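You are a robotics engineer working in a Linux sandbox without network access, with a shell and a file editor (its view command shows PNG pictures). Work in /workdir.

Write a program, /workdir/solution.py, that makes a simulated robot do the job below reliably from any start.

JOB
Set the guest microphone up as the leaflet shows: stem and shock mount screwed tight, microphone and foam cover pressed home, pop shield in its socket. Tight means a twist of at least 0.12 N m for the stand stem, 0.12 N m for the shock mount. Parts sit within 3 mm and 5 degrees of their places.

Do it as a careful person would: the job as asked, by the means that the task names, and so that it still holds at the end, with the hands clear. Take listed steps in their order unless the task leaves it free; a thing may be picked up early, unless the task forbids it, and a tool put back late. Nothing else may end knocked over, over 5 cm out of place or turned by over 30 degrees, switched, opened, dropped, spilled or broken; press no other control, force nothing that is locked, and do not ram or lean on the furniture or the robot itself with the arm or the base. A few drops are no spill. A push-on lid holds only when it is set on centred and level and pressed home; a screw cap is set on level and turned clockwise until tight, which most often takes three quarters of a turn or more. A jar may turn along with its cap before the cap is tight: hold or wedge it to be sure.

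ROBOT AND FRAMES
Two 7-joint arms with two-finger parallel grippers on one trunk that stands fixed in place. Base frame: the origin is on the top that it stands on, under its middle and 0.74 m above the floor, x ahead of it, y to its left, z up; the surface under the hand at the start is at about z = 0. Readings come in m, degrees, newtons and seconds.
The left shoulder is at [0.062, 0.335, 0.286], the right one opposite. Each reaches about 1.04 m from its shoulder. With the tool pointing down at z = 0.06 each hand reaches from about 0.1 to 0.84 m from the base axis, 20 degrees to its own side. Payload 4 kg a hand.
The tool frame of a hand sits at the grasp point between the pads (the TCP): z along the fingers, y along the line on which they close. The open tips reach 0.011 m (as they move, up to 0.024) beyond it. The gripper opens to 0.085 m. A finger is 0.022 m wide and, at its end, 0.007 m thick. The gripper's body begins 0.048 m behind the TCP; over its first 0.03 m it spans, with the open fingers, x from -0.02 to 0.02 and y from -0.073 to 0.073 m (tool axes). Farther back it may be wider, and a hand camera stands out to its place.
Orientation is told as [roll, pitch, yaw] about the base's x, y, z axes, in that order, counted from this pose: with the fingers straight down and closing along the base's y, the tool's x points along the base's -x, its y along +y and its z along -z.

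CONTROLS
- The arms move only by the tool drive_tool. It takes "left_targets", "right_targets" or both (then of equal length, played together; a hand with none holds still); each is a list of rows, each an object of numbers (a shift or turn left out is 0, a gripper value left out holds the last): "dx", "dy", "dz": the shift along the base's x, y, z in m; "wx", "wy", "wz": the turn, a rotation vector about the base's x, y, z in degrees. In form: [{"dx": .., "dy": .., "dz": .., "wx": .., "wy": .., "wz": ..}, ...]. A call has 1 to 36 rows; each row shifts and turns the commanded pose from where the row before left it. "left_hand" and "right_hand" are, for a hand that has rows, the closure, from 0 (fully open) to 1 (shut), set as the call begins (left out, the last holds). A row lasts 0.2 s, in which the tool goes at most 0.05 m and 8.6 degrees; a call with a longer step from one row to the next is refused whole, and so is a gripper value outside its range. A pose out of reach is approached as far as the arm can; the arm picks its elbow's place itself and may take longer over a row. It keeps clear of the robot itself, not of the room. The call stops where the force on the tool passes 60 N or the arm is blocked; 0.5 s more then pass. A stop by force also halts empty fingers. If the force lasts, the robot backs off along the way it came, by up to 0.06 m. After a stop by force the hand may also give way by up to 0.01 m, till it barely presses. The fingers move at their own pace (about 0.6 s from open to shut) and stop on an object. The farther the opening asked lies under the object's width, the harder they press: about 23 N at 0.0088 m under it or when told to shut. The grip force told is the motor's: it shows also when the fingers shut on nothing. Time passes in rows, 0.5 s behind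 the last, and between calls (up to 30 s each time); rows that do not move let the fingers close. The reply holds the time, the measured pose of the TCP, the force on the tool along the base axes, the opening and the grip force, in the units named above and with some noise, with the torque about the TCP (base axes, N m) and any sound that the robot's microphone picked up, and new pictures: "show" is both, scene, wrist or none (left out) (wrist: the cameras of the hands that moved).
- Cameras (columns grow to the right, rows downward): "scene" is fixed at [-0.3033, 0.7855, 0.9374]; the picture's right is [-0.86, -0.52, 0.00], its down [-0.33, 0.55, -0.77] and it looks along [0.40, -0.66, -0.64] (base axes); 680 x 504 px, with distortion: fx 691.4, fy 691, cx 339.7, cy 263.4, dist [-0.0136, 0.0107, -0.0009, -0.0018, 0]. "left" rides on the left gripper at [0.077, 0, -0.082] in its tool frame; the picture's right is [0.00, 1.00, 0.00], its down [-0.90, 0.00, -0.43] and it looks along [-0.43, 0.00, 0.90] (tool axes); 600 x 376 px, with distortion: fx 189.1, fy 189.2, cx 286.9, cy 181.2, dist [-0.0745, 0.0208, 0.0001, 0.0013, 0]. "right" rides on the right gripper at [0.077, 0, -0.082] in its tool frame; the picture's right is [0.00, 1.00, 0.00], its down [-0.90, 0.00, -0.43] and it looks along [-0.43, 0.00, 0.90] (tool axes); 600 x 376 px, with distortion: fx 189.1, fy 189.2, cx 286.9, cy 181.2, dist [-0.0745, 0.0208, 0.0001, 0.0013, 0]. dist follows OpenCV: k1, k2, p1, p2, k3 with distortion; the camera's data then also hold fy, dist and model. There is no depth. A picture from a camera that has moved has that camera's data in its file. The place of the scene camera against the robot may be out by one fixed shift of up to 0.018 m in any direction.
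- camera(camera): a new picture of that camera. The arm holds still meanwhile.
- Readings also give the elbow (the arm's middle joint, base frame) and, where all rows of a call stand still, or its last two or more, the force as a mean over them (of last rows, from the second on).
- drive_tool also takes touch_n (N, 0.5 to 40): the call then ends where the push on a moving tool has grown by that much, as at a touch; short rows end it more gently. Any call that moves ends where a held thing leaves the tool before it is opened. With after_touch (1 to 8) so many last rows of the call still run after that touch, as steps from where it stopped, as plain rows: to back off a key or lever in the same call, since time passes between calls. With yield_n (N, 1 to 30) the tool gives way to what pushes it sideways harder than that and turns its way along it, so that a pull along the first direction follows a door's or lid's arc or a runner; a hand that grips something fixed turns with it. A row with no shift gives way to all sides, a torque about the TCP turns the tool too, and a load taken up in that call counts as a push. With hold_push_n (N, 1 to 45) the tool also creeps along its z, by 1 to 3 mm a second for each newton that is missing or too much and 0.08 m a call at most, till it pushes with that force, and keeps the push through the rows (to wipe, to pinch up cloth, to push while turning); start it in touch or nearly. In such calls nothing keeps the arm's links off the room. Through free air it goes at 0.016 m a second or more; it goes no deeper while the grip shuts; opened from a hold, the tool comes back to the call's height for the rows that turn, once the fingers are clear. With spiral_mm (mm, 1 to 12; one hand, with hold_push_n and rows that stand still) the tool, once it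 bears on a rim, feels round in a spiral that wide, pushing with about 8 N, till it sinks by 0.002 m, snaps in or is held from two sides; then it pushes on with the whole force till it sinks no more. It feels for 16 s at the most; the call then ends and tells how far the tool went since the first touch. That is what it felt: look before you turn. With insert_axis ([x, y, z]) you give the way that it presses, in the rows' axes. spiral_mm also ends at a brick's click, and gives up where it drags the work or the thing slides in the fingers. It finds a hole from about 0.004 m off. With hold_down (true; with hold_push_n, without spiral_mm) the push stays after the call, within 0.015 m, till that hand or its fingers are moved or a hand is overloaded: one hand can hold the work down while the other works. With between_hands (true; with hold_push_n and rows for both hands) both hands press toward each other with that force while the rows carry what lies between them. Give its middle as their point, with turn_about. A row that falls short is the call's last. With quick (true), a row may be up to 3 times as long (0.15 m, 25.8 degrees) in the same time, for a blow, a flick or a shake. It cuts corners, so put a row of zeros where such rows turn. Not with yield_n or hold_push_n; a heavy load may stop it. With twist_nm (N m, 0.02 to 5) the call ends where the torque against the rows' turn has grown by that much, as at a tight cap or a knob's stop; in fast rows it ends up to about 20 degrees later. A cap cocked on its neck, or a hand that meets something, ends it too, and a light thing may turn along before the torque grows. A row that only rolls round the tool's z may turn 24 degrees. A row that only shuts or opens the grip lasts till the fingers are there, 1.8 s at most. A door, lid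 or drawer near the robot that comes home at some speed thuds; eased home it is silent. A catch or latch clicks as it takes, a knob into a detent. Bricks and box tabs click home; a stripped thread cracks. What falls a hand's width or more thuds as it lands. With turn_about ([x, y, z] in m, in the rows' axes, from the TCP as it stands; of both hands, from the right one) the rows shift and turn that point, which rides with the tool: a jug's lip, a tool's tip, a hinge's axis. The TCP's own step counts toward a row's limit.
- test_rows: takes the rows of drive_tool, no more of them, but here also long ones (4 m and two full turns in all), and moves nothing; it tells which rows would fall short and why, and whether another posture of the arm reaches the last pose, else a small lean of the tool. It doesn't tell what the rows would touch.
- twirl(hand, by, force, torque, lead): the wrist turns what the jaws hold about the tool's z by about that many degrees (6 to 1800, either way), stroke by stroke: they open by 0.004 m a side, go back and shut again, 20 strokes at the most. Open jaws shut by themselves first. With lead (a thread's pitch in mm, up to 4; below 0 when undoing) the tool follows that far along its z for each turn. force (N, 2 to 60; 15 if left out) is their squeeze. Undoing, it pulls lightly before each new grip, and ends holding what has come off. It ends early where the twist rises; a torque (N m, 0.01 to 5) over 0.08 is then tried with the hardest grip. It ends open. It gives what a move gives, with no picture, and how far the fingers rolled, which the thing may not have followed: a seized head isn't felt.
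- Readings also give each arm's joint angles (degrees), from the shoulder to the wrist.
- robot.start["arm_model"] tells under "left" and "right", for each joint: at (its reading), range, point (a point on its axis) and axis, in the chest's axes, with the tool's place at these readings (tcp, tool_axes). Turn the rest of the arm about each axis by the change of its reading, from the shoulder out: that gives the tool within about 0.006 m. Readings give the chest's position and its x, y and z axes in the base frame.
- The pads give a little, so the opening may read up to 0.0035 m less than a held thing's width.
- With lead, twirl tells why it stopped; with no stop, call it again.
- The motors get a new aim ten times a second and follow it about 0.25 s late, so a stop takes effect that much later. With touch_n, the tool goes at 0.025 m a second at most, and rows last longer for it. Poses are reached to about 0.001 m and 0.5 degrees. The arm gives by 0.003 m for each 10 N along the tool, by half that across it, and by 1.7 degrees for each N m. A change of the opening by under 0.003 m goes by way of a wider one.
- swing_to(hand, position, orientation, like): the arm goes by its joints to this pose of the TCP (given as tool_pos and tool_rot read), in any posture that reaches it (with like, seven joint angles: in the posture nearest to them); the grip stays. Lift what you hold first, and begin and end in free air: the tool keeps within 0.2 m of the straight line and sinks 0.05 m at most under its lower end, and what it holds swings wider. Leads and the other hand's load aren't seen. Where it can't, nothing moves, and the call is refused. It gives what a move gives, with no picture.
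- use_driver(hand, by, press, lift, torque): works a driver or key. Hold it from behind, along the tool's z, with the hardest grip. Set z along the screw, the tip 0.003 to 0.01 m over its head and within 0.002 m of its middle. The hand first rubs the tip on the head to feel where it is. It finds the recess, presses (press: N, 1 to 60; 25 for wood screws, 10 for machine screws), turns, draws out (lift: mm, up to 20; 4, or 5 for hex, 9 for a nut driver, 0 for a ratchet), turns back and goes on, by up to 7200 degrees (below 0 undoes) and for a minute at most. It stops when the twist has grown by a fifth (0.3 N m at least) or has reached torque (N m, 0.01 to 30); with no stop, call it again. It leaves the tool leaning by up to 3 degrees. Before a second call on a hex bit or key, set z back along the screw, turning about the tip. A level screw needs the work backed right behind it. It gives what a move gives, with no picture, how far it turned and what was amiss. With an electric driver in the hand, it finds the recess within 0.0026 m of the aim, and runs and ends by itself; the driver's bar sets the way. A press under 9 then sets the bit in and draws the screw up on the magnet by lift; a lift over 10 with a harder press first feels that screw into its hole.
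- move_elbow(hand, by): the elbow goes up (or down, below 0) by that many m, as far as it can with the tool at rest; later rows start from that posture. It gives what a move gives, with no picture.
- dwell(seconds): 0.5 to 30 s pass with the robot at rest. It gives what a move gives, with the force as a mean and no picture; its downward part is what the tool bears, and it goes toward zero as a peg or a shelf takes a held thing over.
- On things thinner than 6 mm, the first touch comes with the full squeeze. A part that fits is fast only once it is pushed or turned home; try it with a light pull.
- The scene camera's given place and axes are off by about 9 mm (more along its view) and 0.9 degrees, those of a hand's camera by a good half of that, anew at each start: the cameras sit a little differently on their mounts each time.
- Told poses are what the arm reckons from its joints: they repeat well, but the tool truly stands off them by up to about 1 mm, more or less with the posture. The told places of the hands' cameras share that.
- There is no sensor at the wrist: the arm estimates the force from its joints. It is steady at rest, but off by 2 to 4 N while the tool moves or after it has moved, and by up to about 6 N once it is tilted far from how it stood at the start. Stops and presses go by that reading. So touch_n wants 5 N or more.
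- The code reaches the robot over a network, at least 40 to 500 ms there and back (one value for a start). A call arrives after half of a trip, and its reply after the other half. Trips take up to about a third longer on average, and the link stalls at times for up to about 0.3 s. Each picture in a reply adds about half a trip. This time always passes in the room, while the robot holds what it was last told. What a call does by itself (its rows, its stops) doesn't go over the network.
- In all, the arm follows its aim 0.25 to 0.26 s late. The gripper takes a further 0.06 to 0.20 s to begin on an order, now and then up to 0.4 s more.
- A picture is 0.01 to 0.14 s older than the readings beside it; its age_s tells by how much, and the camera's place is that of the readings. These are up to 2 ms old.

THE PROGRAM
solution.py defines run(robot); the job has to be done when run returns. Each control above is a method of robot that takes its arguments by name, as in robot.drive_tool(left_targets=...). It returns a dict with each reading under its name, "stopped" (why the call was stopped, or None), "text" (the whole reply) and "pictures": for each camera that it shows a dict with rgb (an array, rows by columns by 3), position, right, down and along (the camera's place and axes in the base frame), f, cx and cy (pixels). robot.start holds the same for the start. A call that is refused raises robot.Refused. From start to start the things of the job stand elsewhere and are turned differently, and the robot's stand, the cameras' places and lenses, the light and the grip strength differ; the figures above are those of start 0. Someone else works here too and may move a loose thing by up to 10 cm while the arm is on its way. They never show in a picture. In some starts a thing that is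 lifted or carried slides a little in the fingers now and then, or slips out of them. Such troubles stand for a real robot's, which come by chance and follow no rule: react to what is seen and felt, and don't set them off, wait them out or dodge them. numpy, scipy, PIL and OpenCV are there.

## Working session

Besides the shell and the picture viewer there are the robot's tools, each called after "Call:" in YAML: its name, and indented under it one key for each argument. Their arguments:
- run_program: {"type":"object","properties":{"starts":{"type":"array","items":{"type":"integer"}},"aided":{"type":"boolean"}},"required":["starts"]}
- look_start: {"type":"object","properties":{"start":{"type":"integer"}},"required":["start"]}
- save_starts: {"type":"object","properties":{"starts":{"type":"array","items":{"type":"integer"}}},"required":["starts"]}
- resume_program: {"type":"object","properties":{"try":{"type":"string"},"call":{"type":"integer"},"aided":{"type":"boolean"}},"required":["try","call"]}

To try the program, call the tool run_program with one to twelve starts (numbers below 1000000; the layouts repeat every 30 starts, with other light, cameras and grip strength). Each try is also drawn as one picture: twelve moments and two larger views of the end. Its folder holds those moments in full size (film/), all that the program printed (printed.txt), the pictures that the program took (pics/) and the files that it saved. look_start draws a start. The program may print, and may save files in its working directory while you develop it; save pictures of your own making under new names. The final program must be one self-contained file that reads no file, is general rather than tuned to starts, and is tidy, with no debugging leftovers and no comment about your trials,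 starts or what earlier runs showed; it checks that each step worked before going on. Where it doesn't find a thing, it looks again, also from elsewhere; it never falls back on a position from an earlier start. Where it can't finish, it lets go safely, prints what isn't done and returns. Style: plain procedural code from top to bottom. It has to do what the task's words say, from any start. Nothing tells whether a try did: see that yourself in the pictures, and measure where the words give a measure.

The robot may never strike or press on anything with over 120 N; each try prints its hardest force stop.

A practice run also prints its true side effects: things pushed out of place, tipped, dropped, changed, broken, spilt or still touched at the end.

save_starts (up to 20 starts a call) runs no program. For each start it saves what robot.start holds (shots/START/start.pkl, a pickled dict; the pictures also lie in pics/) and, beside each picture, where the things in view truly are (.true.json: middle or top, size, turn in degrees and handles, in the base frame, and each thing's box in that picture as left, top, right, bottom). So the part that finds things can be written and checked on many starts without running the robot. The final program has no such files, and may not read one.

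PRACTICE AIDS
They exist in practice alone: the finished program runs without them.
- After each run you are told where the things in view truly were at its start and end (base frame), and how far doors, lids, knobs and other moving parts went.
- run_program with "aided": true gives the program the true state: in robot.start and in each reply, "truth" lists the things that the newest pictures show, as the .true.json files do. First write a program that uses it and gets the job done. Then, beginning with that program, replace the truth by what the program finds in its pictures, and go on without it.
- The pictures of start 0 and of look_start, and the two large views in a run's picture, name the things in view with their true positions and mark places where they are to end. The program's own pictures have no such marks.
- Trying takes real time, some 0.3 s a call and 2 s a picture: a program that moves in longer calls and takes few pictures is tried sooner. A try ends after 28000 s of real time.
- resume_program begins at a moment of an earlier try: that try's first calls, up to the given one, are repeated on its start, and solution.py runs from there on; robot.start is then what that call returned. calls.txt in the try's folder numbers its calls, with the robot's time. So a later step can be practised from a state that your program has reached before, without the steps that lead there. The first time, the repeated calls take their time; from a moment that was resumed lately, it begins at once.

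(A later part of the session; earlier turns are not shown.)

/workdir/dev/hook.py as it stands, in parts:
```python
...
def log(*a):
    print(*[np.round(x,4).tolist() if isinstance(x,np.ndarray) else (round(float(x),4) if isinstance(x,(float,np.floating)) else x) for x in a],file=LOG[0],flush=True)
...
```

Call:
run_program:
  starts: [1,2,3,4,5,6,7,8,9,10,11,12]
  aided: true

```text
start 1: the program ran to its end; ended at 1118 s after 411 calls; force stops 0; side effects: none; picture: runs/022_start1/film.png
truly, at the start (base frame, m): stand foot middle [0.295, -0.279, 0.019], turned -173.0 degrees; pop shield middle [0.099, -0.544, 0.128], turned -82.0 degrees; stand stem middle [0.088, 0.16, 0.036], turned -109.0 degrees; shock mount middle [0.186, -0.021, 0.024], turned 146.0 degrees; guest microphone middle [0.154, -0.27, 0.058], turned -174.0 degrees; foam cover middle [0.357, -0.487, 0.027], turned -172.0 degrees; microphone leaflet middle [0.542, -0.189, 0.133], turned -85.0 degrees; peg board middle [0.195, 0.14, 0.011], turned -90.0 degrees
truly, at the end (base frame, m): stand foot middle [0.255, -0.226, 0.019], turned 177.0 degrees; pop shield middle [0.196, -0.223, 0.127], turned 178.0 degrees; stand stem middle [0.258, -0.226, 0.062], turned -109.0 degrees; shock mount middle [0.258, -0.226, 0.11], turned 133.0 degrees; guest microphone middle [0.258, -0.226, 0.164], turned -178.0 degrees; foam cover middle [0.258, -0.226, 0.209], turned -83.0 degrees

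start 2: the program ran to its end; ended at 824 s after 273 calls; force stops 0; side effects: none; picture: runs/022_start2/film.png
truly, at the start (base frame, m): stand foot middle [0.285, -0.18, 0.019], turned -71.0 degrees; pop shield middle [0.321, -0.438, 0.128], turned -81.0 degrees; stand stem middle [0.252, 0.001, 0.048], turned -20.0 degrees; shock mount middle [0.356, 0.163, 0.024], turned 140.0 degrees; guest microphone middle [0.337, -0.529, 0.058], turned 18.0 degrees; foam cover middle [0.355, -0.032, 0.027], turned 4.0 degrees; microphone leaflet middle [0.539, -0.101, 0.133], turned -86.0 degrees; parts block middle [0.313, -0.388, 0.019], turned -81.0 degrees; peg board middle [0.213, 0.065, 0.011], turned -55.0 degrees
truly, at the end (base frame, m): stand foot middle [0.285, -0.18, 0.019], turned -71.0 degrees; pop shield middle [0.321, -0.438, 0.128], turned -81.0 degrees; stand stem middle [0.284, -0.177, 0.062], turned -18.0 degrees; shock mount middle [0.356, 0.163, 0.024], turned 140.0 degrees; guest microphone middle [0.337, -0.529, 0.058], turned 18.0 degrees; foam cover middle [0.355, -0.032, 0.027], turned 4.0 degrees
Not done: stem, mount, mic, foam, shield (the stem is not home).

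start 3: the program ran to its end; ended at 887 s after 330 calls; force stops 0; side effects: none; picture: runs/022_start3/film.png
truly, at the start (base frame, m): stand foot middle [0.28, -0.031, 0.019], turned -61.0 degrees; pop shield middle [0.21, -0.423, 0.128], turned -95.0 degrees; stand stem middle [0.191, 0.128, 0.036], turned -149.0 degrees; shock mount middle [0.24, 0.209, 0.024], turned -66.0 degrees; guest microphone middle [0.117, -0.239, 0.058], turned -7.0 degrees; foam cover middle [0.124, -0.109, 0.027], turned -92.0 degrees; microphone leaflet middle [0.53, -0.033, 0.133], turned -83.0 degrees; peg board middle [0.305, 0.179, 0.011], turned -120.0 degrees; parts block middle [0.214, -0.373, 0.019], turned -95.0 degrees
truly, at the end (base frame, m): stand foot middle [0.278, -0.029, 0.019], turned -63.0 degrees; pop shield middle [0.305, -0.082, 0.127], turned -64.0 degrees; stand stem middle [0.277, -0.027, 0.062], turned -73.0 degrees; shock mount middle [0.277, -0.027, 0.11], turned -157.0 degrees; guest microphone middle [0.277, -0.027, 0.164], turned -81.0 degrees; foam cover middle [0.277, -0.027, 0.209], turned -74.0 degrees; parts block middle [0.214, -0.373, 0.019], turned -95.0 degrees

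start 4: the program ran to its end; ended at 850 s after 266 calls; force stops 0; side effects: none; picture: runs/022_start4/film.png
truly, at the start (base frame, m): stand foot middle [0.26, -0.27, 0.019], turned -139.0 degrees; pop shield middle [0.164, -0.533, 0.128], turned -65.0 degrees; stand stem middle [0.215, -0.025, 0.036], turned -67.0 degrees; guest microphone middle [0.299, -0.501, 0.058], turned -179.0 degrees; foam cover middle [0.139, -0.094, 0.027], turned -175.0 degrees; microphone leaflet middle [0.552, -0.12, 0.133], turned -83.0 degrees; parts block middle [0.143, -0.488, 0.019], turned -65.0 degrees
truly, at the end (base frame, m): stand foot middle [0.26, -0.27, 0.019], turned -139.0 degrees; pop shield middle [0.164, -0.533, 0.128], turned -65.0 degrees; stand stem middle [0.261, -0.269, 0.062], turned 37.0 degrees; shock mount middle [0.202, 0.271, 0.024], turned 22.0 degrees; guest microphone middle [0.299, -0.501, 0.058], turned -179.0 degrees; foam cover middle [0.139, -0.094, 0.027], turned -175.0 degrees; peg board middle [0.195, 0.14, 0.011], turned -90.0 degrees
Not done: stem, mount, mic, foam, shield (the stem is not home).

start 5: the program ran to its end; ended at 995 s after 344 calls; force stops 0; side effects: none; picture: runs/022_start5/film.png
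truly, at the start (base frame, m): stand foot middle [0.281, 0.173, 0.019], turned -6.0 degrees; pop shield middle [0.325, -0.326, 0.128], turned -103.0 degrees; stand stem middle [0.332, 0.282, 0.012], turned -171.0 degrees; shock mount middle [0.2, 0.428, 0.024], turned 91.0 degrees; guest microphone middle [0.223, -0.369, 0.058], turned 94.0 degrees; foam cover middle [0.154, 0.013, 0.027], turned 20.0 degrees; microphone leaflet middle [0.531, 0.207, 0.133], turned -98.0 degrees; peg board middle [0.267, 0.403, 0.011], turned -82.0 degrees; parts block middle [0.337, -0.277, 0.019], turned -103.0 degrees
truly, at the end (base frame, m): stand foot middle [0.281, 0.174, 0.019], turned -11.0 degrees; pop shield middle [0.339, 0.163, 0.127], turned -11.0 degrees; stand stem middle [0.278, 0.174, 0.062], turned 5.0 degrees; shock mount middle [0.278, 0.174, 0.11], turned 61.0 degrees; guest microphone middle [0.278, 0.174, 0.164], turned 163.0 degrees; foam cover middle [0.278, 0.174, 0.209], turned 20.0 degrees; parts block middle [0.337, -0.277, 0.019], turned -103.0 degrees

start 6: the program ran to its end; ended at 958 s after 338 calls; force stops 0; side effects: none; picture: runs/022_start6/film.png
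truly, at the start (base frame, m): stand foot middle [0.342, -0.027, 0.019], turned -4.0 degrees; pop shield middle [0.183, -0.197, 0.128], turned -77.0 degrees; stand stem middle [0.191, 0.229, 0.036], turned 162.0 degrees; shock mount middle [0.242, 0.361, 0.024], turned -110.0 degrees; guest microphone middle [0.148, -0.327, 0.019], turned -176.0 degrees; foam cover middle [0.196, 0.001, 0.027], turned -101.0 degrees; microphone leaflet middle [0.576, 0.091, 0.133], turned -78.0 degrees; parts block middle [0.172, -0.148, 0.019], turned -77.0 degrees
truly, at the end (base frame, m): stand foot middle [0.342, -0.027, 0.019], turned -11.0 degrees; pop shield middle [0.401, -0.039, 0.127], turned -12.0 degrees; stand stem middle [0.34, -0.027, 0.062], turned -127.0 degrees; shock mount middle [0.34, -0.027, 0.11], turned 143.0 degrees; guest microphone middle [0.34, -0.027, 0.164], turned -161.0 degrees; foam cover middle [0.34, -0.027, 0.209], turned 23.0 degrees; parts block middle [0.172, -0.148, 0.019], turned -77.0 degrees

start 7: the program ran to its end; ended at 806 s after 297 calls; force stops 0; side effects: none; picture: runs/022_start7/film.png
truly, at the start (base frame, m): stand foot middle [0.167, 0.06, 0.019], turned 176.0 degrees; pop shield middle [0.28, -0.316, 0.128], turned -118.0 degrees; stand stem middle [0.208, 0.489, 0.036], turned 160.0 degrees; shock mount middle [0.294, 0.19, 0.024], turned 64.0 degrees; guest microphone middle [0.088, -0.201, 0.058], turned -97.0 degrees; foam cover middle [0.251, -0.07, 0.027], turned -14.0 degrees; microphone leaflet middle [0.499, 0.073, 0.133], turned -90.0 degrees; peg board middle [0.195, 0.34, 0.011], turned -90.0 degrees
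truly, at the end (base frame, m): stand foot middle [0.166, 0.061, 0.019], turned 171.0 degrees; pop shield middle [0.107, 0.069, 0.127], turned 172.0 degrees; stand stem middle [0.169, 0.06, 0.062], turned 124.0 degrees; shock mount middle [0.169, 0.06, 0.11], turned 58.0 degrees; guest microphone middle [0.169, 0.06, 0.164], turned -166.0 degrees; foam cover middle [0.169, 0.06, 0.209], turned -23.0 degrees; parts block middle [0.304, -0.272, 0.019], turned -118.0 degrees

start 8: the program ran to its end; ended at 852 s after 339 calls; force stops 0; side effects: none; picture: runs/022_start8/film.png
truly, at the start (base frame, m): stand foot middle [0.331, -0.028, 0.019], turned -178.0 degrees; pop shield middle [0.243, -0.425, 0.128], turned -72.0 degrees; stand stem middle [0.05, 0.073, 0.036], turned 56.0 degrees; shock mount middle [0.202, -0.018, 0.024], turned 65.0 degrees; guest microphone middle [0.16, -0.24, 0.058], turned 8.0 degrees; foam cover middle [0.276, -0.176, 0.027], turned -92.0 degrees; microphone leaflet middle [0.581, -0.021, 0.133], turned -98.0 degrees; parts block middle [0.227, -0.377, 0.019], turned -72.0 degrees
truly, at the end (base frame, m): stand foot middle [0.331, -0.029, 0.019], turned 176.0 degrees; pop shield middle [0.271, -0.024, 0.127], turned 174.0 degrees; stand stem middle [0.333, -0.029, 0.062], turned -61.0 degrees; shock mount middle [0.333, -0.029, 0.11], turned 59.0 degrees; guest microphone middle [0.333, -0.029, 0.164], turned -11.0 degrees; foam cover middle [0.333, -0.029, 0.209], turned -89.0 degrees; parts block middle [0.227, -0.377, 0.019], turned -72.0 degrees

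start 9: the program ran to its end; ended at 1032 s after 419 calls; force stops 0; side effects: gm shield is still touched; picture: runs/022_start9/film.png
truly, at the start (base frame, m): stand foot middle [0.06, 0.161, 0.019], turned 115.0 degrees; pop shield middle [0.169, -0.234, 0.128], turned -81.0 degrees; stand stem middle [0.171, 0.544, 0.036], turned 99.0 degrees; shock mount middle [0.102, 0.493, 0.024], turned 23.0 degrees; guest microphone middle [0.149, -0.026, 0.058], turned 15.0 degrees; foam cover middle [0.221, -0.031, 0.027], turned -105.0 degrees; microphone leaflet middle [0.488, 0.006, 0.133], turned -105.0 degrees; frame rail middle [0.25, 0.94, 0.011], turned 1.0 degrees; frame rail middle [0.255, 0.995, 0.011], turned -1.0 degrees; teal block middle [0.245, 1.06, 0.038], turned -92.0 degrees; brown block middle [0.317, 1.08, 0.05], turned -87.0 degrees; parts block middle [0.161, -0.185, 0.019], turned -81.0 degrees; teal block middle [0.246, 1.13, 0.038], turned -85.0 degrees; peg board middle [0.195, 0.44, 0.011], turned -90.0 degrees
truly, at the end (base frame, m): stand foot middle [0.06, 0.161, 0.019], turned 115.0 degrees; pop shield middle [0.167, -0.254, 0.328], turned 25.0 degrees; stand stem middle [0.061, 0.159, 0.062], turned -82.0 degrees; shock mount middle [0.061, 0.159, 0.11], turned 18.0 degrees; guest microphone middle [0.061, 0.159, 0.164], turned -11.0 degrees; foam cover middle [0.061, 0.159, 0.209], turned -110.0 degrees; parts block middle [0.161, -0.185, 0.019], turned -81.0 degrees
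Not done: shield (the right hand cannot rise).

start 10: the program ran to its end; ended at 972 s after 347 calls; force stops 0; side effects: none; picture: runs/022_start10/film.png
truly, at the start (base frame, m): stand foot middle [0.363, 0.152, 0.019], turned 105.0 degrees; pop shield middle [0.127, -0.162, 0.128], turned -104.0 degrees; stand stem middle [0.322, 0.341, 0.036], turned 90.0 degrees; shock mount middle [0.216, 0.125, 0.024], turned 129.0 degrees; guest microphone middle [0.321, -0.035, 0.058], turned -20.0 degrees; foam cover middle [0.125, 0.142, 0.027], turned -29.0 degrees; microphone leaflet middle [0.603, 0.052, 0.133], turned -84.0 degrees; peg board middle [0.244, 0.39, 0.011], turned -90.0 degrees; parts block middle [0.139, -0.113, 0.019], turned -104.0 degrees
truly, at the end (base frame, m): stand foot middle [0.391, 0.2, 0.019], turned 104.0 degrees; pop shield middle [0.377, 0.258, 0.127], turned 102.0 degrees; stand stem middle [0.392, 0.198, 0.062], turned 56.0 degrees; shock mount middle [0.392, 0.198, 0.11], turned -147.0 degrees; guest microphone middle [0.392, 0.198, 0.164], turned -26.0 degrees; foam cover middle [0.392, 0.198, 0.209], turned -35.0 degrees; peg board middle [0.244, 0.39, 0.011], turned -90.0 degrees

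start 11: the program ran to its end; ended at 1015 s after 338 calls; force stops 0; side effects: none; picture: runs/022_start11/film.png
truly, at the start (base frame, m): stand foot middle [0.21, 0.117, 0.019], turned -101.0 degrees; pop shield middle [0.276, -0.287, 0.128], turned -124.0 degrees; stand stem middle [0.177, 0.231, 0.036], turned -152.0 degrees; shock mount middle [0.328, 0.303, 0.024], turned 51.0 degrees; guest microphone middle [0.419, -0.134, 0.019], turned 143.0 degrees; foam cover middle [0.219, -0.067, 0.027], turned -5.0 degrees; microphone leaflet middle [0.541, 0.083, 0.133], turned -80.0 degrees; parts block middle [0.304, -0.246, 0.019], turned -124.0 degrees; peg board middle [0.196, 0.338, 0.011], turned -77.0 degrees
truly, at the end (base frame, m): stand foot middle [0.242, 0.161, 0.019], turned -114.0 degrees; pop shield middle [0.218, 0.106, 0.127], turned -114.0 degrees; stand stem middle [0.243, 0.163, 0.062], turned -25.0 degrees; shock mount middle [0.243, 0.163, 0.11], turned 48.0 degrees; guest microphone middle [0.243, 0.163, 0.164], turned -158.0 degrees; foam cover middle [0.243, 0.163, 0.209], turned -1.0 degrees; parts block middle [0.304, -0.246, 0.019], turned -124.0 degrees

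start 12: the program ran to its end; ended at 461 s after 154 calls; force stops 0; side effects: gm stem is still touched; picture: runs/022_start12/film.png
truly, at the start (base frame, m): stand foot middle [0.154, 0.1, 0.019], turned -107.0 degrees; pop shield middle [0.314, -0.152, 0.128], turned -75.0 degrees; stand stem middle [0.206, 0.222, 0.036], turned 7.0 degrees; shock mount middle [0.266, 0.36, 0.036], turned 90.0 degrees; guest microphone middle [0.143, -0.124, 0.058], turned -148.0 degrees; foam cover middle [0.135, -0.031, 0.027], turned -177.0 degrees; microphone leaflet middle [0.567, 0.074, 0.133], turned -85.0 degrees; parts block middle [0.301, -0.104, 0.019], turned -75.0 degrees; peg board middle [0.248, 0.371, 0.011], turned -103.0 degrees
truly, at the end (base frame, m): stand foot middle [0.135, 0.149, 0.019], turned -108.0 degrees; pop shield middle [0.314, -0.152, 0.128], turned -75.0 degrees; stand stem middle [0.181, -0.281, 0.402], turned -142.0 degrees; shock mount middle [0.266, 0.36, 0.036], turned 90.0 degrees; guest microphone middle [0.143, -0.124, 0.058], turned -148.0 degrees; foam cover middle [0.135, -0.031, 0.027], turned -177.0 degrees
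Not done: stem, mount, mic, foam, shield (no way to do it within reach).
```

```bash
cd /workdir
cat > dev/sum.sh <<'E'
#!/bin/bash
for d in $(ls -d /workdir/runs/$1_* | sort -V); do echo -n "${d##*start}: "; grep -E '^!!|^> install|^>+ (set_down|hand_over|survey)|Traceback' $d/log.txt | sed -E 's/!! SETBACK in /!/; s/^> install //; s/^>+ //; s/ : /:/; s/the (left|right) arm did not get through: stopped in row [0-9]+ \([a-z]+ hand\)//; s/ out of the fingers//; s/\bthe //g' | cut -c1-60 | awk '$0!=p{if(p!="")printf "%s%s; ",p,(n>1?" x" n:""); n=0} {p=$0;n++} END{print p}' | cut -c1-${W:-420}; done
E
chmod +x dev/sum.sh; dev/sum.sh 022; for d in runs/022_*; do grep -h 'seen_height' $d/log.txt | awk '{printf "%s:%.1f ",substr($4,1,2),($5-$7)*1000}'; echo; done
```

```text
1: survey; stem; !install stem:stem is not home; stem; !install stem:stem is not home; stem; !install stem:stem is not home; stem; !install stem:stem is not home; stem; !install stem:stem is not home; stem; !install stem:stem is not home; stem; !install stem:stem is not home; stem; mount; mic; foam; shield
2: survey; stem; !install stem:stem is not home; stem; !install stem:stem is not home; stem; !install stem:stem is not home; stem; !install stem:stem is not home; stem; !install stem:stem is not home; stem; !install stem:stem is not home; stem; !install stem:stem is not home; stem; !install stem:stem is not home; stem; !install stem:stem is not home; stem; !install stem:stem is not home
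3: survey; stem; mount; mic; foam; shield
4: survey; stem; !install stem:stem is not home; stem; !install stem:stem is not home; stem; !install stem:stem is not home; stem; !install stem:stem is not home; stem; !install stem:stem is not home; stem; !install stem:stem is not home; stem; !install stem:stem is not home; stem; !install stem:stem is not home; stem; !install stem:stem is not home; stem; !install stem:stem is not home
5: survey; stem; mount; !take mount:mount is no longer where it was; mount; mic; foam; shield
6: survey; stem; !take stem:no way to do it within reach; stem; mount; mic; foam; shield
7: survey; stem; mount; mic; foam; shield
8: survey; stem; mount; mic; foam; shield
9: survey; stem; mount; mic; foam; shield; !travel right:no free way for right hand; shield; !travel right:no free way for right hand; shield; !travel right:no free way for right hand; shield; !travel right:no free way for right hand; shield; !travel right:no free way for right hand; shield; !travel right:no free way for right hand; shield; !travel right:right hand cannot rise; shield; !travel right:right hand cannot ri
10: survey; stem; mount; mic; foam; shield
11: survey; stem; mount; mic; set_down; !travel right:no free way for right hand x3; foam; shield
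12: survey; stem; !travel right:stem slipped; stem; set_down; !set_down:no way to do it within reach; stem; set_down; !set_down:no way to do it within reach; stem; set_down; !set_down:no way to do it within reach; stem; set_down; !set_down:no way to do it within reach; stem; set_down; !set_down:no way to do it within reach; stem; set_down; !set_down:no way to do it within reach; stem; set_down; !set_down:no way to do it 
st:13.8 st:8.5 st:7.8 st:9.2 st:9.6 st:9.3 st:11.0 st:10.0 st:11.1 st:10.3 st:9.3 st:9.5 st:9.4 st:9.1 st:8.6 st:3.3 mo:7.1 mo:1.1 mi:0.1 fo:0.0 sh:-4.8 
st:10.5 st:5.3 mo:7.2 mo:1.2 mi:0.1 fo:0.3 sh:-2.0 
st:7.9 st:2.4 mo:7.3 mo:1.7 mi:0.7 fo:0.5 sh:-2.3 

st:18.6 st:11.3 st:12.4 st:11.1 st:10.2 st:12.3 st:11.2 st:11.1 st:12.2 st:10.4 st:12.5 st:11.2 st:12.2 st:12.1 st:13.1 st:10.7 st:10.6 st:11.4 st:12.3 st:11.2 
st:9.4 st:3.6 mo:6.8 mo:1.0 mi:-0.2 fo:0.0 sh:-5.1 
st:13.0 st:7.9 st:7.2 st:10.0 st:6.5 st:8.5 st:7.6 st:7.1 st:9.4 st:8.6 st:7.4 st:8.5 st:8.2 st:9.7 st:8.3 st:10.2 st:7.8 st:10.1 st:8.1 st:9.4 
st:9.3 st:2.4 mo:7.4 mo:1.3 mi:1.9 fo:0.1 sh:-1.0 
st:7.4 st:5.3 mo:7.7 mo:1.7 mi:2.2 fo:0.8 sh:0.1 
st:10.5 st:4.0 mo:7.4 mo:1.2 mi:0.3 fo:0.2 sh:-2.8 
st:13.4 st:5.0 mo:7.5 mo:1.3 mi:0.2 fo:0.1 sh:-0.8 
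st:10.5 st:5.1 mo:6.6 mo:0.5 mi:-0.4 fo:-0.5 
```

```bash
cd /workdir && ls && wc -l src/*.py && cat src/10_head.py src/20_geometry.py
```

```text
dev
layouts.txt
pics
runs
shots
solution.py
src
start0
   74 src/10_head.py
  223 src/20_geometry.py
  287 src/30_motion.py
  124 src/40_cameras.py
  142 src/44_outlines.py
  272 src/46_finding.py
  148 src/50_looking.py
  266 src/60_handling.py
  267 src/70_fitting.py
 1803 total
"""Sets up the guest microphone: stem, shock mount, microphone, foam cover, pop shield.

A pose of a hand is [x, y, z, yaw, lean, roll] (m, degrees). With all angles zero the
fingers point down and close along y; a positive lean lifts the hand camera's side.
"""
import contextlib
import functools
import itertools
from types import SimpleNamespace

import cv2
import numpy as np
from scipy.optimize import least_squares
from scipy.spatial.distance import cdist
from scipy.spatial.transform import Rotation

SIDE = {"left": 1, "right": -1}
OTHER = {"left": "right", "right": "left"}
UP = np.array([0.0, 0.0, 1.0])
FINGERS_DOWN = np.diag([-1.0, 1.0, -1.0])
UPPER_ARM, FOREARM, WRIST_TO_TCP = 0.4207, 0.3143, 0.3095
WIDEST = 0.085

# The parts in the leaflet's order. Heights count from a part's lower end. A part is a stack of round,
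# convex sections, each a list of (height, radius); paint tells its colour between two heights. grip is
# the height at which the TCP takes it, and width what the fingers then measure. Over the table, its lower
# end first meets its place at rim, has surely found the way in at bite, and is home at seat.
PARTS = {
    "foot": SimpleNamespace(
        sections=[[(0, 0.066), (0.002, 0.0678), (0.008, 0.0675), (0.021, 0.014)],
                  [(0.021, 0.013), (0.026, 0.013)], [(0.026, 0.005), (0.038, 0.005)]],
        paint=[(0, 0.037, "dark")]),
    "stem": SimpleNamespace(
        sections=[[(0, 0.0112), (0.03, 0.0115), (0.054, 0.0115), (0.06, 0.0111)], [(0.06, 0.005), (0.072, 0.005)]],
        paint=[(0, 0.0715, "steel")], grip=0.045, width=0.0226, rim=0.038, bite=0.035, seat=0.026),
    "mount": SimpleNamespace(
        sections=[[(0, 0.0124), (0.016, 0.0124)], [(0.016, 0.016), (0.048, 0.016)], [(0.0317, 0.0272), (0.046, 0.0272)]],
        paint=[(0, 0.048, "dark")], grip=0.038, width=0.054, rim=0.098, bite=0.095, seat=0.086),
    "mic": SimpleNamespace(
        sections=[[(0, 0.0123), (0.03, 0.0123)],
                  [(0.03, 0.012), (0.0415, 0.0183), (0.075, 0.0188), (0.1114, 0.0188), (0.115, 0.0157)]],
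        paint=[(0, 0.074, "blue"), (0.074, 0.115, "steel")], grip=0.095, width=0.0373, rim=0.134, bite=0.127, seat=0.1065),
    "foam": SimpleNamespace(
        sections=[[(0, 0.0264), (0.003, 0.027), (0.04, 0.027), (0.0464, 0.0253), (0.0506, 0.021), (0.054, 0.012)]],
        paint=[(0, 0.054, "orange")], grip=0.034, width=0.054, rim=0.2215, bite=0.209, seat=0.182),
    "shield": SimpleNamespace(
        sections=[[(0, 0.005), (0.024, 0.005)], [(0.024, 0.0083), (0.064, 0.0083)], [(0.064, 0.003), (0.15, 0.003)]],
        paint=[(0.025, 0.064, "dark"), (0.151, 0.23, "dark")], grip=0.21, width=0.01, rim=0.036, bite=0.029, seat=0.012),
}
SCREWED = ("stem", "mount")
SHAFT_GRIPS = ((0.046, 0.0166), (0.085, 0.006), (0.12, 0.006))
DISC_HEIGHT, DISC_RADIUS, DISC_HALF = 0.19, 0.04, 0.005
SOCKET_OUT, SOCKET_TOP, SOCKET_HALF, SLOT_HALF = 0.062, 0.036, (0.0104, 0.0137), (0.0035, 0.0064)
BOARD_TOP, PEG_TOP, RING_TOP, RING_OUT = 0.012, 0.023, 0.037, 0.1
LEAFLET_WIDTH, LEAFLET_DEPTH, LEAFLET_HEIGHT = 0.42, 0.193, 0.265

# Colours as ranges of log brightness, log red/green and log green/blue, each against the table top's.
COLOURS = {
    "table": [(-0.55, 0.6), (-0.05, 0.05), (-0.05, 0.065)],
    "wood": [(-1.8, 0.0), (0.13, 0.46), (0.11, 0.6)],
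    "orange": [(-1.9, 0.1), (0.47, 0.9), (0.6, 1.4)],
    "blue": [(-1.9, 0.0), (-0.9, -0.13), (-0.9, -0.2)],
    "dark": [(-9.0, -0.85), (-0.3, 1.5), (-0.5, 0.08)],
    "steel": [(-1.3, 0.0), (-0.13, 0.14), (-0.26, 0.12)],
    "paper": [(-0.55, 0.7), (-0.1, 0.03), (-0.2, -0.042)],
}


class Setback(Exception):
    """A step did not work out; the caller may try it another way."""


class Slip(Exception):
    """The held part has left the fingers."""
# ---------------------------------------------------------------- geometry


def wrap(degrees):
    return (degrees + 180.0) % 360.0 - 180.0


def unit(vector):
    return vector / np.linalg.norm(vector, axis=-1, keepdims=True)


def heading(degrees):
    return np.array([np.cos(np.radians(degrees)), np.sin(np.radians(degrees)), 0.0])


def bearing(vector):
    return float(np.degrees(np.arctan2(vector[1], vector[0])))


def gap(a, b):
    """Distance of two points as seen from above."""
    return float(np.hypot(a[0] - b[0], a[1] - b[1]))


def spin(axis, degrees):
    """Rotation matrix about the x (0), y (1) or z (2) axis."""
    c, s = np.cos(np.radians(degrees)), np.sin(np.radians(degrees))
    i, j = (axis + 1) % 3, (axis + 2) % 3
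    matrix = np.eye(3)
    matrix[i, i], matrix[i, j], matrix[j, i], matrix[j, j] = c, -s, s, c
    return matrix


def tool_axes(pose):
    return spin(2, pose[3]) @ spin(0, pose[5]) @ spin(1, pose[4]) @ FINGERS_DOWN


def pose_of(position, axes):
    yaw, roll, lean = Rotation.from_matrix(axes @ FINGERS_DOWN).as_euler("ZXY", degrees=True)
    return np.array([*position, yaw, lean, roll])


def raised(pose, by):
    return np.array(pose, float) + [0, 0, by, 0, 0, 0]


def backed_off(pose, by):
    return np.array(pose, float) - [*(by * tool_axes(pose)[:, 2]), 0, 0, 0]


def slant_of(pose):
    """The angle between the fingers and straight down."""
    return float(np.degrees(np.arccos(np.clip(-tool_axes(pose)[2, 2], -1, 1))))


def chain(a, b, radius, end_radius=None):
    """Balls [x, y, z, r] along a rod from a to b."""
    end_radius = radius if end_radius is None else end_radius
    count = int(np.linalg.norm(np.subtract(b, a)) / (0.7 * min(radius, end_radius))) + 2
    return np.linspace([*a, radius], [*b, end_radius], count)


def placed(balls, position, axes):
    return np.column_stack([balls[:, :3] @ axes.T + position, balls[:, 3]])


def lowest(balls, pose=None):
    """The height of the lowest point of balls, which ride with the tool if a pose is given."""
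    balls = balls if pose is None else placed(balls, pose[:3], tool_axes(pose))
    return float((balls[:, 2] - balls[:, 3]).min())


def room_between(balls, others):
    return float((cdist(balls[:, :3], others[:, :3]) - balls[:, 3:] - others[:, 3]).min())


# ---------------------------------------------------------------- the robot's body


def shoulder(hand):
    return np.array([0.06, 0.33 * SIDE[hand], 0.2858])


def posture(hand, pose):
    """Joint angles, elbow and wrist with the elbow up; None outside the joints' comfortable range."""
    axes = tool_axes(pose)
    wrist = pose[:3] - WRIST_TO_TCP * axes[:, 2]
    reach = wrist - shoulder(hand)
    span, out = np.linalg.norm(reach), np.hypot(reach[0], reach[1])
    if not 0.255 < span < 0.722 or out < 0.09:
        return None
    pan = bearing(reach)
    bend = np.degrees(np.arccos((span**2 - UPPER_ARM**2 - FOREARM**2) / (2 * UPPER_ARM * FOREARM)))
    lift = np.degrees(np.arctan2(out, reach[2])
                      - np.arccos((span**2 + UPPER_ARM**2 - FOREARM**2) / (2 * span * UPPER_ARM)))
    rest = (spin(2, pan) @ spin(1, lift + bend)).T @ axes @ spin(2, 180)
    twist, flex = bearing(rest[:, 2]), np.degrees(np.arccos(np.clip(rest[2, 2], -1, 1)))
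    roll = bearing([-rest[2, 0], rest[2, 1]])
    if abs(pan) > 160 or abs(twist) > 140 or not 12 < flex < 113 or abs(roll) > 165:
        return None
    side = SIDE[hand]
    joints = [-side * pan, lift, 0.0, bend, side * twist, flex, side * roll]
    elbow = shoulder(hand) + UPPER_ARM * (spin(2, pan) @ spin(1, lift))[:, 2]
    return SimpleNamespace(joints=joints, elbow=elbow, wrist=wrist)


def tip_reach(opening):
    """How far the finger tips stand beyond the TCP."""
    return np.sqrt(0.057**2 - (opening / 2 - 0.004) ** 2) - 0.0328


def hand_balls(opening):
    """The fingers, gripper body, camera and wrist as balls in the tool frame."""
    half, tip = opening / 2, tip_reach(opening)
    balls = [(0.077, 0, -0.092, 0.028), (0.045, 0, -0.115, 0.025)]
    balls += [(0.062, y, -0.155, 0.024) for y in (-0.028, 0, 0.028)]
    balls += [(0, 0, -0.092, 0.04)] + [(0, 0, z, 0.047) for z in np.arange(-0.13, -0.32, -0.035)]
    for s in (-1, 1):
        balls += [(x, s * (half + 0.0035), tip - back, 0.004)
                  for x in (-0.007, 0.007) for back in (0.004, 0.012, 0.02)]
        balls += [(0, s * (half + 0.007), tip - 0.032, 0.011), (0, s * (half + 0.012), tip - 0.048, 0.015),
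                  (0, s * (0.044 + 0.12 * opening), -0.052, 0.019), (0, s * 0.04, -0.075, 0.022),
                  (0, s * 0.015, -0.068, 0.02)]
    return np.array(balls)


@functools.cache
def fixed_balls():
    """The mast with its bracket, and the two arms' columns."""
    parts = [chain([0, 0, 0.02], [0, 0, 0.04], 0.052), chain([0, 0, 0.05], [0, 0, 0.1], 0.03),
             chain([-0.1, 0, 0.103], [0.055, 0, 0.103], 0.03), chain([0, 0, 0.11], [-0.17, 0, 0.8], 0.025)]
    for hand in SIDE:
        foot = shoulder(hand) * [1, 1, 0]
        parts += [chain(foot, foot + 0.08 * UP, 0.048), chain(foot + 0.1 * UP, foot + 0.16 * UP, 0.048),
                  chain(foot + 0.2 * UP, shoulder(hand), 0.055, 0.068)]
    return np.vstack(parts)


def arm_at(hand, pose, opening, elbow=None):
    """An arm, hand included, at a pose; with the elbow up unless its place is given."""
    elbow = posture(hand, pose).elbow if elbow is None else np.array(elbow)
    return np.vstack([chain(shoulder(hand), elbow, 0.062), chain(elbow, backed_off(pose, WRIST_TO_TCP)[:3], 0.056),
                      placed(hand_balls(opening), pose[:3], tool_axes(pose))])


def arm_balls(job, hand):
    """An arm as it stands now."""
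    return arm_at(hand, where(job, hand), opening_of(job, hand), job.now[hand + "_elbow"])


# ---------------------------------------------------------------- the things on the table


def thing_at(base, yaw=0.0, tilt=0.0, roll=0.0):
    """A thing with its lower end at base; its z axis is tilted toward the yaw's heading."""
    return SimpleNamespace(base=np.array(base, float), axes=spin(2, yaw) @ spin(1, tilt) @ spin(2, roll))


def stands(thing):
    return thing.axes[2, 2] > 0.98


def length_of(name):
    return DISC_HEIGHT + DISC_RADIUS if name == "shield" else max(section[-1][0] for section in PARTS[name].sections)


def radius_at(name, z):
    return max(np.interp(z, *np.transpose(section), left=0, right=0) for section in PARTS[name].sections)


def middle_of(name, thing):
    return thing.base + thing.axes[:, 2] * length_of(name) / 2


def ring(count):
    angles = np.linspace(0, 2 * np.pi, count, endpoint=False)
    return np.column_stack([np.cos(angles), np.sin(angles), 0 * angles])


@functools.cache
def part_balls(name):
    """A part as balls in its own frame."""
    top = np.vstack(PARTS[name].sections)[:, 0].max()
    balls = []
    for z in np.linspace(0.005, top - 0.005, int(top / 0.011) + 1):
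        radius = radius_at(name, z)
        size = min(radius, 0.0115 if radius < 0.012 else 0.007)
        balls += [(*point, size) for point in ring(int((radius - size) * 550) + 1) * (radius - size) + z * UP]
    if name == "foot":
        balls += [(SOCKET_OUT, y, z, 0.011) for y in (-0.008, 0.008) for z in (0.012, 0.026)]
    if name == "shield":
        balls += [(0, r * y, DISC_HEIGHT + r * z, 0.0055) for r in (0.017, 0.035) for y, z, _ in ring(int(r * 700))]
    return np.array(balls)


def balls_of(name, thing):
    return placed(part_balls(name), thing.base, thing.axes)


def leaflet_points(leaflet, across, up):
    """Points of the leaflet's face; across runs from -1 to 1, up from 0 to 1."""
    local = np.stack([up * LEAFLET_DEPTH, across * LEAFLET_WIDTH / 2, up * LEAFLET_HEIGHT], axis=-1)
    return local @ leaflet.axes.T + leaflet.base


def held_thing(job):
    """The held part in the base frame."""
    pose = where(job, job.held.hand)
    return SimpleNamespace(base=pose[:3] + tool_axes(pose) @ job.held.base, axes=tool_axes(pose) @ job.held.axes)


def obstacle_balls(job, hand, leave_out=()):
    """All that a hand has to keep off; the other arm is parked, unless it is waiting with a part."""
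    other = OTHER[hand]
    parts = [fixed_balls(), job.boards, job.wall]
    parts.append(arm_balls(job, other) if job.waiting == other else arm_at(other, park_poses(other)[-1], 0))
    if job.held and job.held.hand == other == job.waiting:
        parts.append(balls_of(job.held.name, held_thing(job)))
    parts += [balls_of(name, thing) for name, thing in job.things.items() if name not in leave_out]
    if job.leaflet:
        face = leaflet_points(job.leaflet, *np.meshgrid(np.linspace(-1, 1, 18), np.linspace(0, 1, 14))).reshape(-1, 3)
        parts.append(np.column_stack([face, np.full(len(face), 0.018)]))
    return np.vstack(parts)
```

```bash
cd /workdir && cat src/30_motion.py
```

```text
# ---------------------------------------------------------------- moving

CRUISE = 0.085


def where(job, hand):
    """The pose that the arm reads; job.aim holds the one it was last told."""
    axes = Rotation.from_euler("xyz", job.now[hand + "_tool_rot"], degrees=True).as_matrix()
    return pose_of(job.now[hand + "_tool_pos"], axes @ FINGERS_DOWN)


def opening_of(job, hand):
    return job.now[hand + "_opening"]


def closure_for(opening):
    return float(np.clip(1 - opening / WIDEST, 0, 1))


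def command(job, control, **arguments):
    """Calls a control of the robot and keeps its readings."""
    try:
        reply = getattr(job.robot, control)(**arguments)
    except job.robot.Refused as refusal:
        raise Setback(f"{control} was refused: {refusal}") from refusal
    if "left_tool_pos" in reply:
        job.now = reply
        job.heard += str(reply.get("heard", ""))
    if control in ("twirl", "swing_to"):
        job.aim[arguments["hand"]] = where(job, arguments["hand"])
    return reply


def rows_along(poses):
    rows = []
    for a, b in zip(poses, poses[1:]):
        turn = Rotation.from_matrix(tool_axes(b) @ tool_axes(a).T).as_rotvec(degrees=True)
        rows.append(dict(zip(("dx", "dy", "dz", "wx", "wy", "wz"), map(float, [*(b - a)[:3], *turn]))))
    return rows


def fell_short(reply):
    return any("out of reach" in key for key in reply)


def drive(job, hand, poses, **options):
    """Drives one hand through the poses (the first is where it is), up to the first stop."""
    rows = rows_along(poses)
    for first in range(0, len(rows), 36):
        reply = command(job, "drive_tool", **{hand + "_targets": rows[first:first + 36]}, **options)
        if reply["stopped"] or fell_short(reply):
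            poses = [where(job, hand)]
            break
    job.aim[hand] = np.array(poses[-1], float)
    if job.held and opening_of(job, job.held.hand) < max(job.held.width - 0.005, 0.002):
        raise Slip(f"the {job.held.name} slipped out of the fingers")
    return reply


def hold(job, hand, rows=1, **options):
    return drive(job, hand, [job.aim[hand]] * (rows + 1), **options)


def set_fingers(job, hand, opening):
    hold(job, hand, 2, **{hand + "_hand": closure_for(opening)})
    return opening_of(job, hand)


def straight(start, goal, step=0.03):
    """Poses on the straight way, at most a row apart."""
    change = np.array(goal, float) - start
    change[3] = wrap(change[3])
    count = int(max(np.linalg.norm(change[:3]) / step, np.linalg.norm(change[3:]) / 6)) + 1
    return list(np.linspace(start, start + change, count + 1))


def follow(job, hand, poses):
    reply = drive(job, hand, poses)
    if reply["stopped"] or fell_short(reply):
        raise Setback(f"the {hand} arm did not get through: {reply['stopped'] or 'out of reach'}")


def move(job, hand, goal, step=0.03):
    follow(job, hand, straight(job.aim[hand], goal, step))


def settle(job, hand, goal):
    """Goes to the goal, and once more if the reading is still well off it."""
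    move(job, hand, goal, 0.015)
    error = where(job, hand) - goal
    if np.linalg.norm(error[:3]) > 0.0008 or np.abs(wrap(error[3:])).max() > 0.6:
        job.aim[hand] = where(job, hand)
        move(job, hand, goal)


def raise_elbow(job, hand):
    """Brings the elbow back on top, which is the posture that all plans assume."""
    planned = posture(hand, where(job, hand))
    if planned and np.linalg.norm(planned.elbow - job.now[hand + "_elbow"]) > 0.06:
        command(job, "move_elbow", hand=hand, by=0.4)


def in_reach(job, hand, poses):
    """Asks the robot whether the arm can follow these poses from where it stands."""
    picks = np.unique(np.linspace(0, len(poses) - 1, 37).round().astype(int))
    rows = rows_along([poses[i] for i in picks])
    return "fall short" not in command(job, "test_rows", **{hand + "_targets": rows})["text"]


def room_at(hand, pose, body, obstacles):
    """Least room round the hand (balls in the tool frame) and the forearm; negative if out of reach."""
    arm = posture(hand, pose)
    if arm is None:
        return -1.0
    balls = np.vstack([placed(body, pose[:3], tool_axes(pose)), np.linspace([*arm.elbow, 0.06], [*arm.wrist, 0.056], 6)])
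    low, high = balls[:, :3].min(axis=0) - 0.12, balls[:, :3].max(axis=0) + 0.12
    near = ((obstacles[:, :3] + obstacles[:, 3:] > low) & (obstacles[:, :3] - obstacles[:, 3:] < high)).all(axis=1)
    return min(room_between(balls, obstacles[near]), 0.06) if near.any() else 0.06


def station_of(hand, pose):
    """A pose as the arm sees it: the wrist's bearing, distance and height from the shoulder, and the hand's angles."""
    wrist, arm = backed_off(pose, WRIST_TO_TCP)[:3] - shoulder(hand), posture(hand, pose)
    wound = 180 - SIDE[hand] * arm.joints[6] if arm else 180
    yaw = wound + wrap(pose[3] - bearing(wrist) - wound)
    return np.array([bearing(wrist), np.hypot(wrist[0], wrist[1]), wrist[2], yaw, *pose[4:]])


def pose_at(hand, station):
    """The pose at a station, which is first drawn into the arm's range."""
    pan, out, z, yaw, lean, roll = station
    out = np.clip(out, np.sqrt(max(0.2551**2 - z**2, 0.0901**2)), np.sqrt(max(0.7219**2 - z**2, 0.01)))
    return backed_off([*(shoulder(hand) + out * heading(pan) + z * UP), wrap(pan + yaw), lean, roll], -WRIST_TO_TCP)


def poses_between(hand, a, b):
    """Poses from one station to another, the first left out."""
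    count = int(np.linalg.norm((b - a) * [0.0175 * max(a[1], b[1]), 1, 1, 0.004, 0.005, 0.005]) / 0.03) + 1
    return [pose_at(hand, station) for station in np.linspace(a, b, count + 1)[1:]]


def routes(hand, start, goal, body, obstacles):
    """Free routes to the goal, as poses: the roomy, plain and low ones first."""
    if posture(hand, goal) is None:
        return
    a, b = station_of(hand, start), station_of(hand, goal)
    ends = [(pose, max(room_at(hand, pose, body, obstacles), 0), lowest(body, pose)) for pose in (start, goal)]
    least = min(a[2], b[2])
    if gap(start, goal) > 0.12 or np.abs(wrap(goal - start)[3:]).max() > 30:
        least = max(station[2] + CRUISE - low for station, (_, _, low) in zip((a, b), ends))
    for margin, tries in ((0.035, 100), (0.015, 500), (0.005, 500)):
        free = functools.partial(way_is_free, hand, body, obstacles, ends, margin)
        plain = ([a] + [raised(end, z - end[2]) for end in (a, b) if z > end[2] + 0.002] + [b]
                 for z in np.arange(least, least + 0.4, 0.05))
        for stations in itertools.chain(filter(free, plain), detours(a, b, free, tries)):
            poses = [start] + [pose for pair in zip(stations, stations[1:]) for pose in poses_between(hand, *pair)]
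            yield [start] + [step for pair in zip(poses, poses[1:]) for step in straight(*pair, 0.04)[1:]]


def way_is_free(hand, body, obstacles, ends, margin, stations):
    """Whether the way through the stations keeps a margin; near its ends a route may be as tight and low as they are."""
    poses = [pose for pair in zip(stations, stations[1:]) for pose in poses_between(hand, *pair)]
    for pose in poses[3::7] + poses:
        needed, floor = margin, CRUISE - 0.03
        for end, room, low in ends:
            away = gap(pose, end) + 0.001 * np.abs(wrap(pose - end)[3:]).sum()
            needed, floor = min(needed, room - 0.003 + 0.25 * away), min(floor, low - 0.003 + 0.25 * away)
        if lowest(body, pose) < floor or room_at(hand, pose, body, obstacles) < max(needed, -0.002):
            return False
    return True


def detours(a, b, free, tries):
    """Stations from a to b, found by growing a tree of free steps from each end until the two can be joined."""
    scale = np.array([0.009, 1, 1, 0.002, 0.006, 0.008])
    random = np.random.default_rng(0)
    trees = [[[a]], [[b]]]
    for attempt in range(tries):
        own, other = trees[attempt % 2], trees[1 - attempt % 2]
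        aim = own[random.integers(len(own))][-1] + (random.normal(0, 0.08, 6) + [0, 0, 0.02, 0, 0, 0]) / scale
        path = min(own, key=lambda path: np.linalg.norm((path[-1] - aim) * scale))
        step = path[-1] + random.uniform(0.2, 0.8) * (aim - path[-1])
        if free([path[-1], step]):
            own.append(path + [step])
            onward = min(other, key=lambda path: np.linalg.norm((path[-1] - step) * scale))
            if free([step, onward[-1]]):
                stations = (own[-1] + onward[::-1])[::-1 if attempt % 2 else 1]
                kept = [0]
                while kept[-1] < len(stations) - 1:
                    kept.append(next((k for k in range(len(stations) - 1, kept[-1] + 1, -1)
                                      if free([stations[kept[-1]], stations[k]])), kept[-1] + 1))
                yield [stations[k] for k in kept]
                return


def body_of(job, hand):
    balls = hand_balls(WIDEST if hand in job.parked else opening_of(job, hand))
    held = job.held
    return np.vstack([balls, balls_of(held.name, held)]) if held and held.hand == hand else balls


def travel(job, hand, goal, reset=True):
    """Takes the hand, and what it holds, to the goal by a free route."""
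    employ(job, hand)
    if reset and abs(job.now[hand + "_joint angles"][2]) > 70:
        reset_posture(job, hand)
    free_routes = routes(hand, job.aim[hand], np.array(goal, float), body_of(job, hand), obstacle_balls(job, hand))
    poses = None
    for poses in itertools.islice(free_routes, 3):
        if in_reach(job, hand, poses):
            follow(job, hand, poses)
            raise_elbow(job, hand)
            return
    if poses is None or not reset:
        raise Setback(f"no free way for the {hand} hand")
    reset_posture(job, hand)
    travel(job, hand, goal, reset=False)


def swing(job, hand, pose):
    """Goes by the joints to the pose, in the elbow-up posture; for free air only."""
    angles = Rotation.from_matrix(tool_axes(pose) @ FINGERS_DOWN).as_euler("xyz", degrees=True)
    reply = command(job, "swing_to", hand=hand, position=pose[:3].tolist(), orientation=angles.tolist(),
                    like=[float(angle) for angle in posture(hand, pose).joints])
    if reply["stopped"]:
        raise Setback(f"the {hand} arm was stopped: {reply['stopped']}")


def reset_posture(job, hand):
    """Rises to where there is room and untwists an arm whose elbow has wandered."""
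    body, obstacles = body_of(job, hand), obstacle_balls(job, hand)
    here = station_of(hand, job.aim[hand])
    here[2] = max(here[2], 0.36 + 0.4 * max(body[:, 2].max() - 0.03, 0))
    home = np.array([here[0], 0.25, here[2], here[3], 0, 0])
    for pose in poses_between(hand, here, home):
        if room_at(hand, pose, body, obstacles) > 0.055:
            travel(job, hand, pose, reset=False)
            swing(job, hand, pose)
            return
    raise Setback(f"the {hand} hand cannot rise")


def park_poses(hand):
    """The stations of an arm that turns out of the other's way, close round its own column."""
    poses = []
    for angle, out in ((-25, 0.13), (130, 0.13), (135, 0.28)):
        spot = shoulder(hand) + out * heading(SIDE[hand] * angle)
        poses.append(np.array([spot[0], spot[1], 0.42, SIDE[hand] * (angle + 90), 0, 0]))
    return poses


def park(job, hand):
    if hand not in job.parked:
        job.busy = hand
        travel(job, hand, park_poses(hand)[0])
        set_fingers(job, hand, 0)
        for station in park_poses(hand):
            swing(job, hand, station)
        job.parked.add(hand)
        job.busy, job.waiting = job.waiting, None


def employ(job, hand):
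    """Makes this hand the one at work: the other is parked, this one comes round."""
    if job.busy == hand:
        return
    if job.waiting != OTHER[hand]:
        park(job, OTHER[hand])
    if hand in job.parked:
        for station in park_poses(hand)[1::-1]:
            swing(job, hand, station)
        set_fingers(job, hand, WIDEST)
        job.parked.remove(hand)
    job.busy = hand


def unfold(job):
    """Brings both arms from wherever they start to the elbow-up posture over the table."""
    for hand in SIDE:
        pose = job.aim[hand]
        inward = 0.04 * unit((shoulder(hand) - pose[:3]) * [1, 1, 0])
        drive(job, hand, straight(pose, raised(pose, max(0.34 - pose[2], 0.01)) + [*inward, 0, 0, 0]))
    ready = {hand: np.array([0.28, 0.17 * side, 0.4, 0, 0, 0]) for hand, side in SIDE.items()}
    for hand in sorted(SIDE, key=lambda hand: SIDE[hand] * job.aim[hand][1]):
        drive(job, hand, straight(job.aim[hand], ready[hand]))
    for hand in SIDE:
        swing(job, hand, ready[hand])
```

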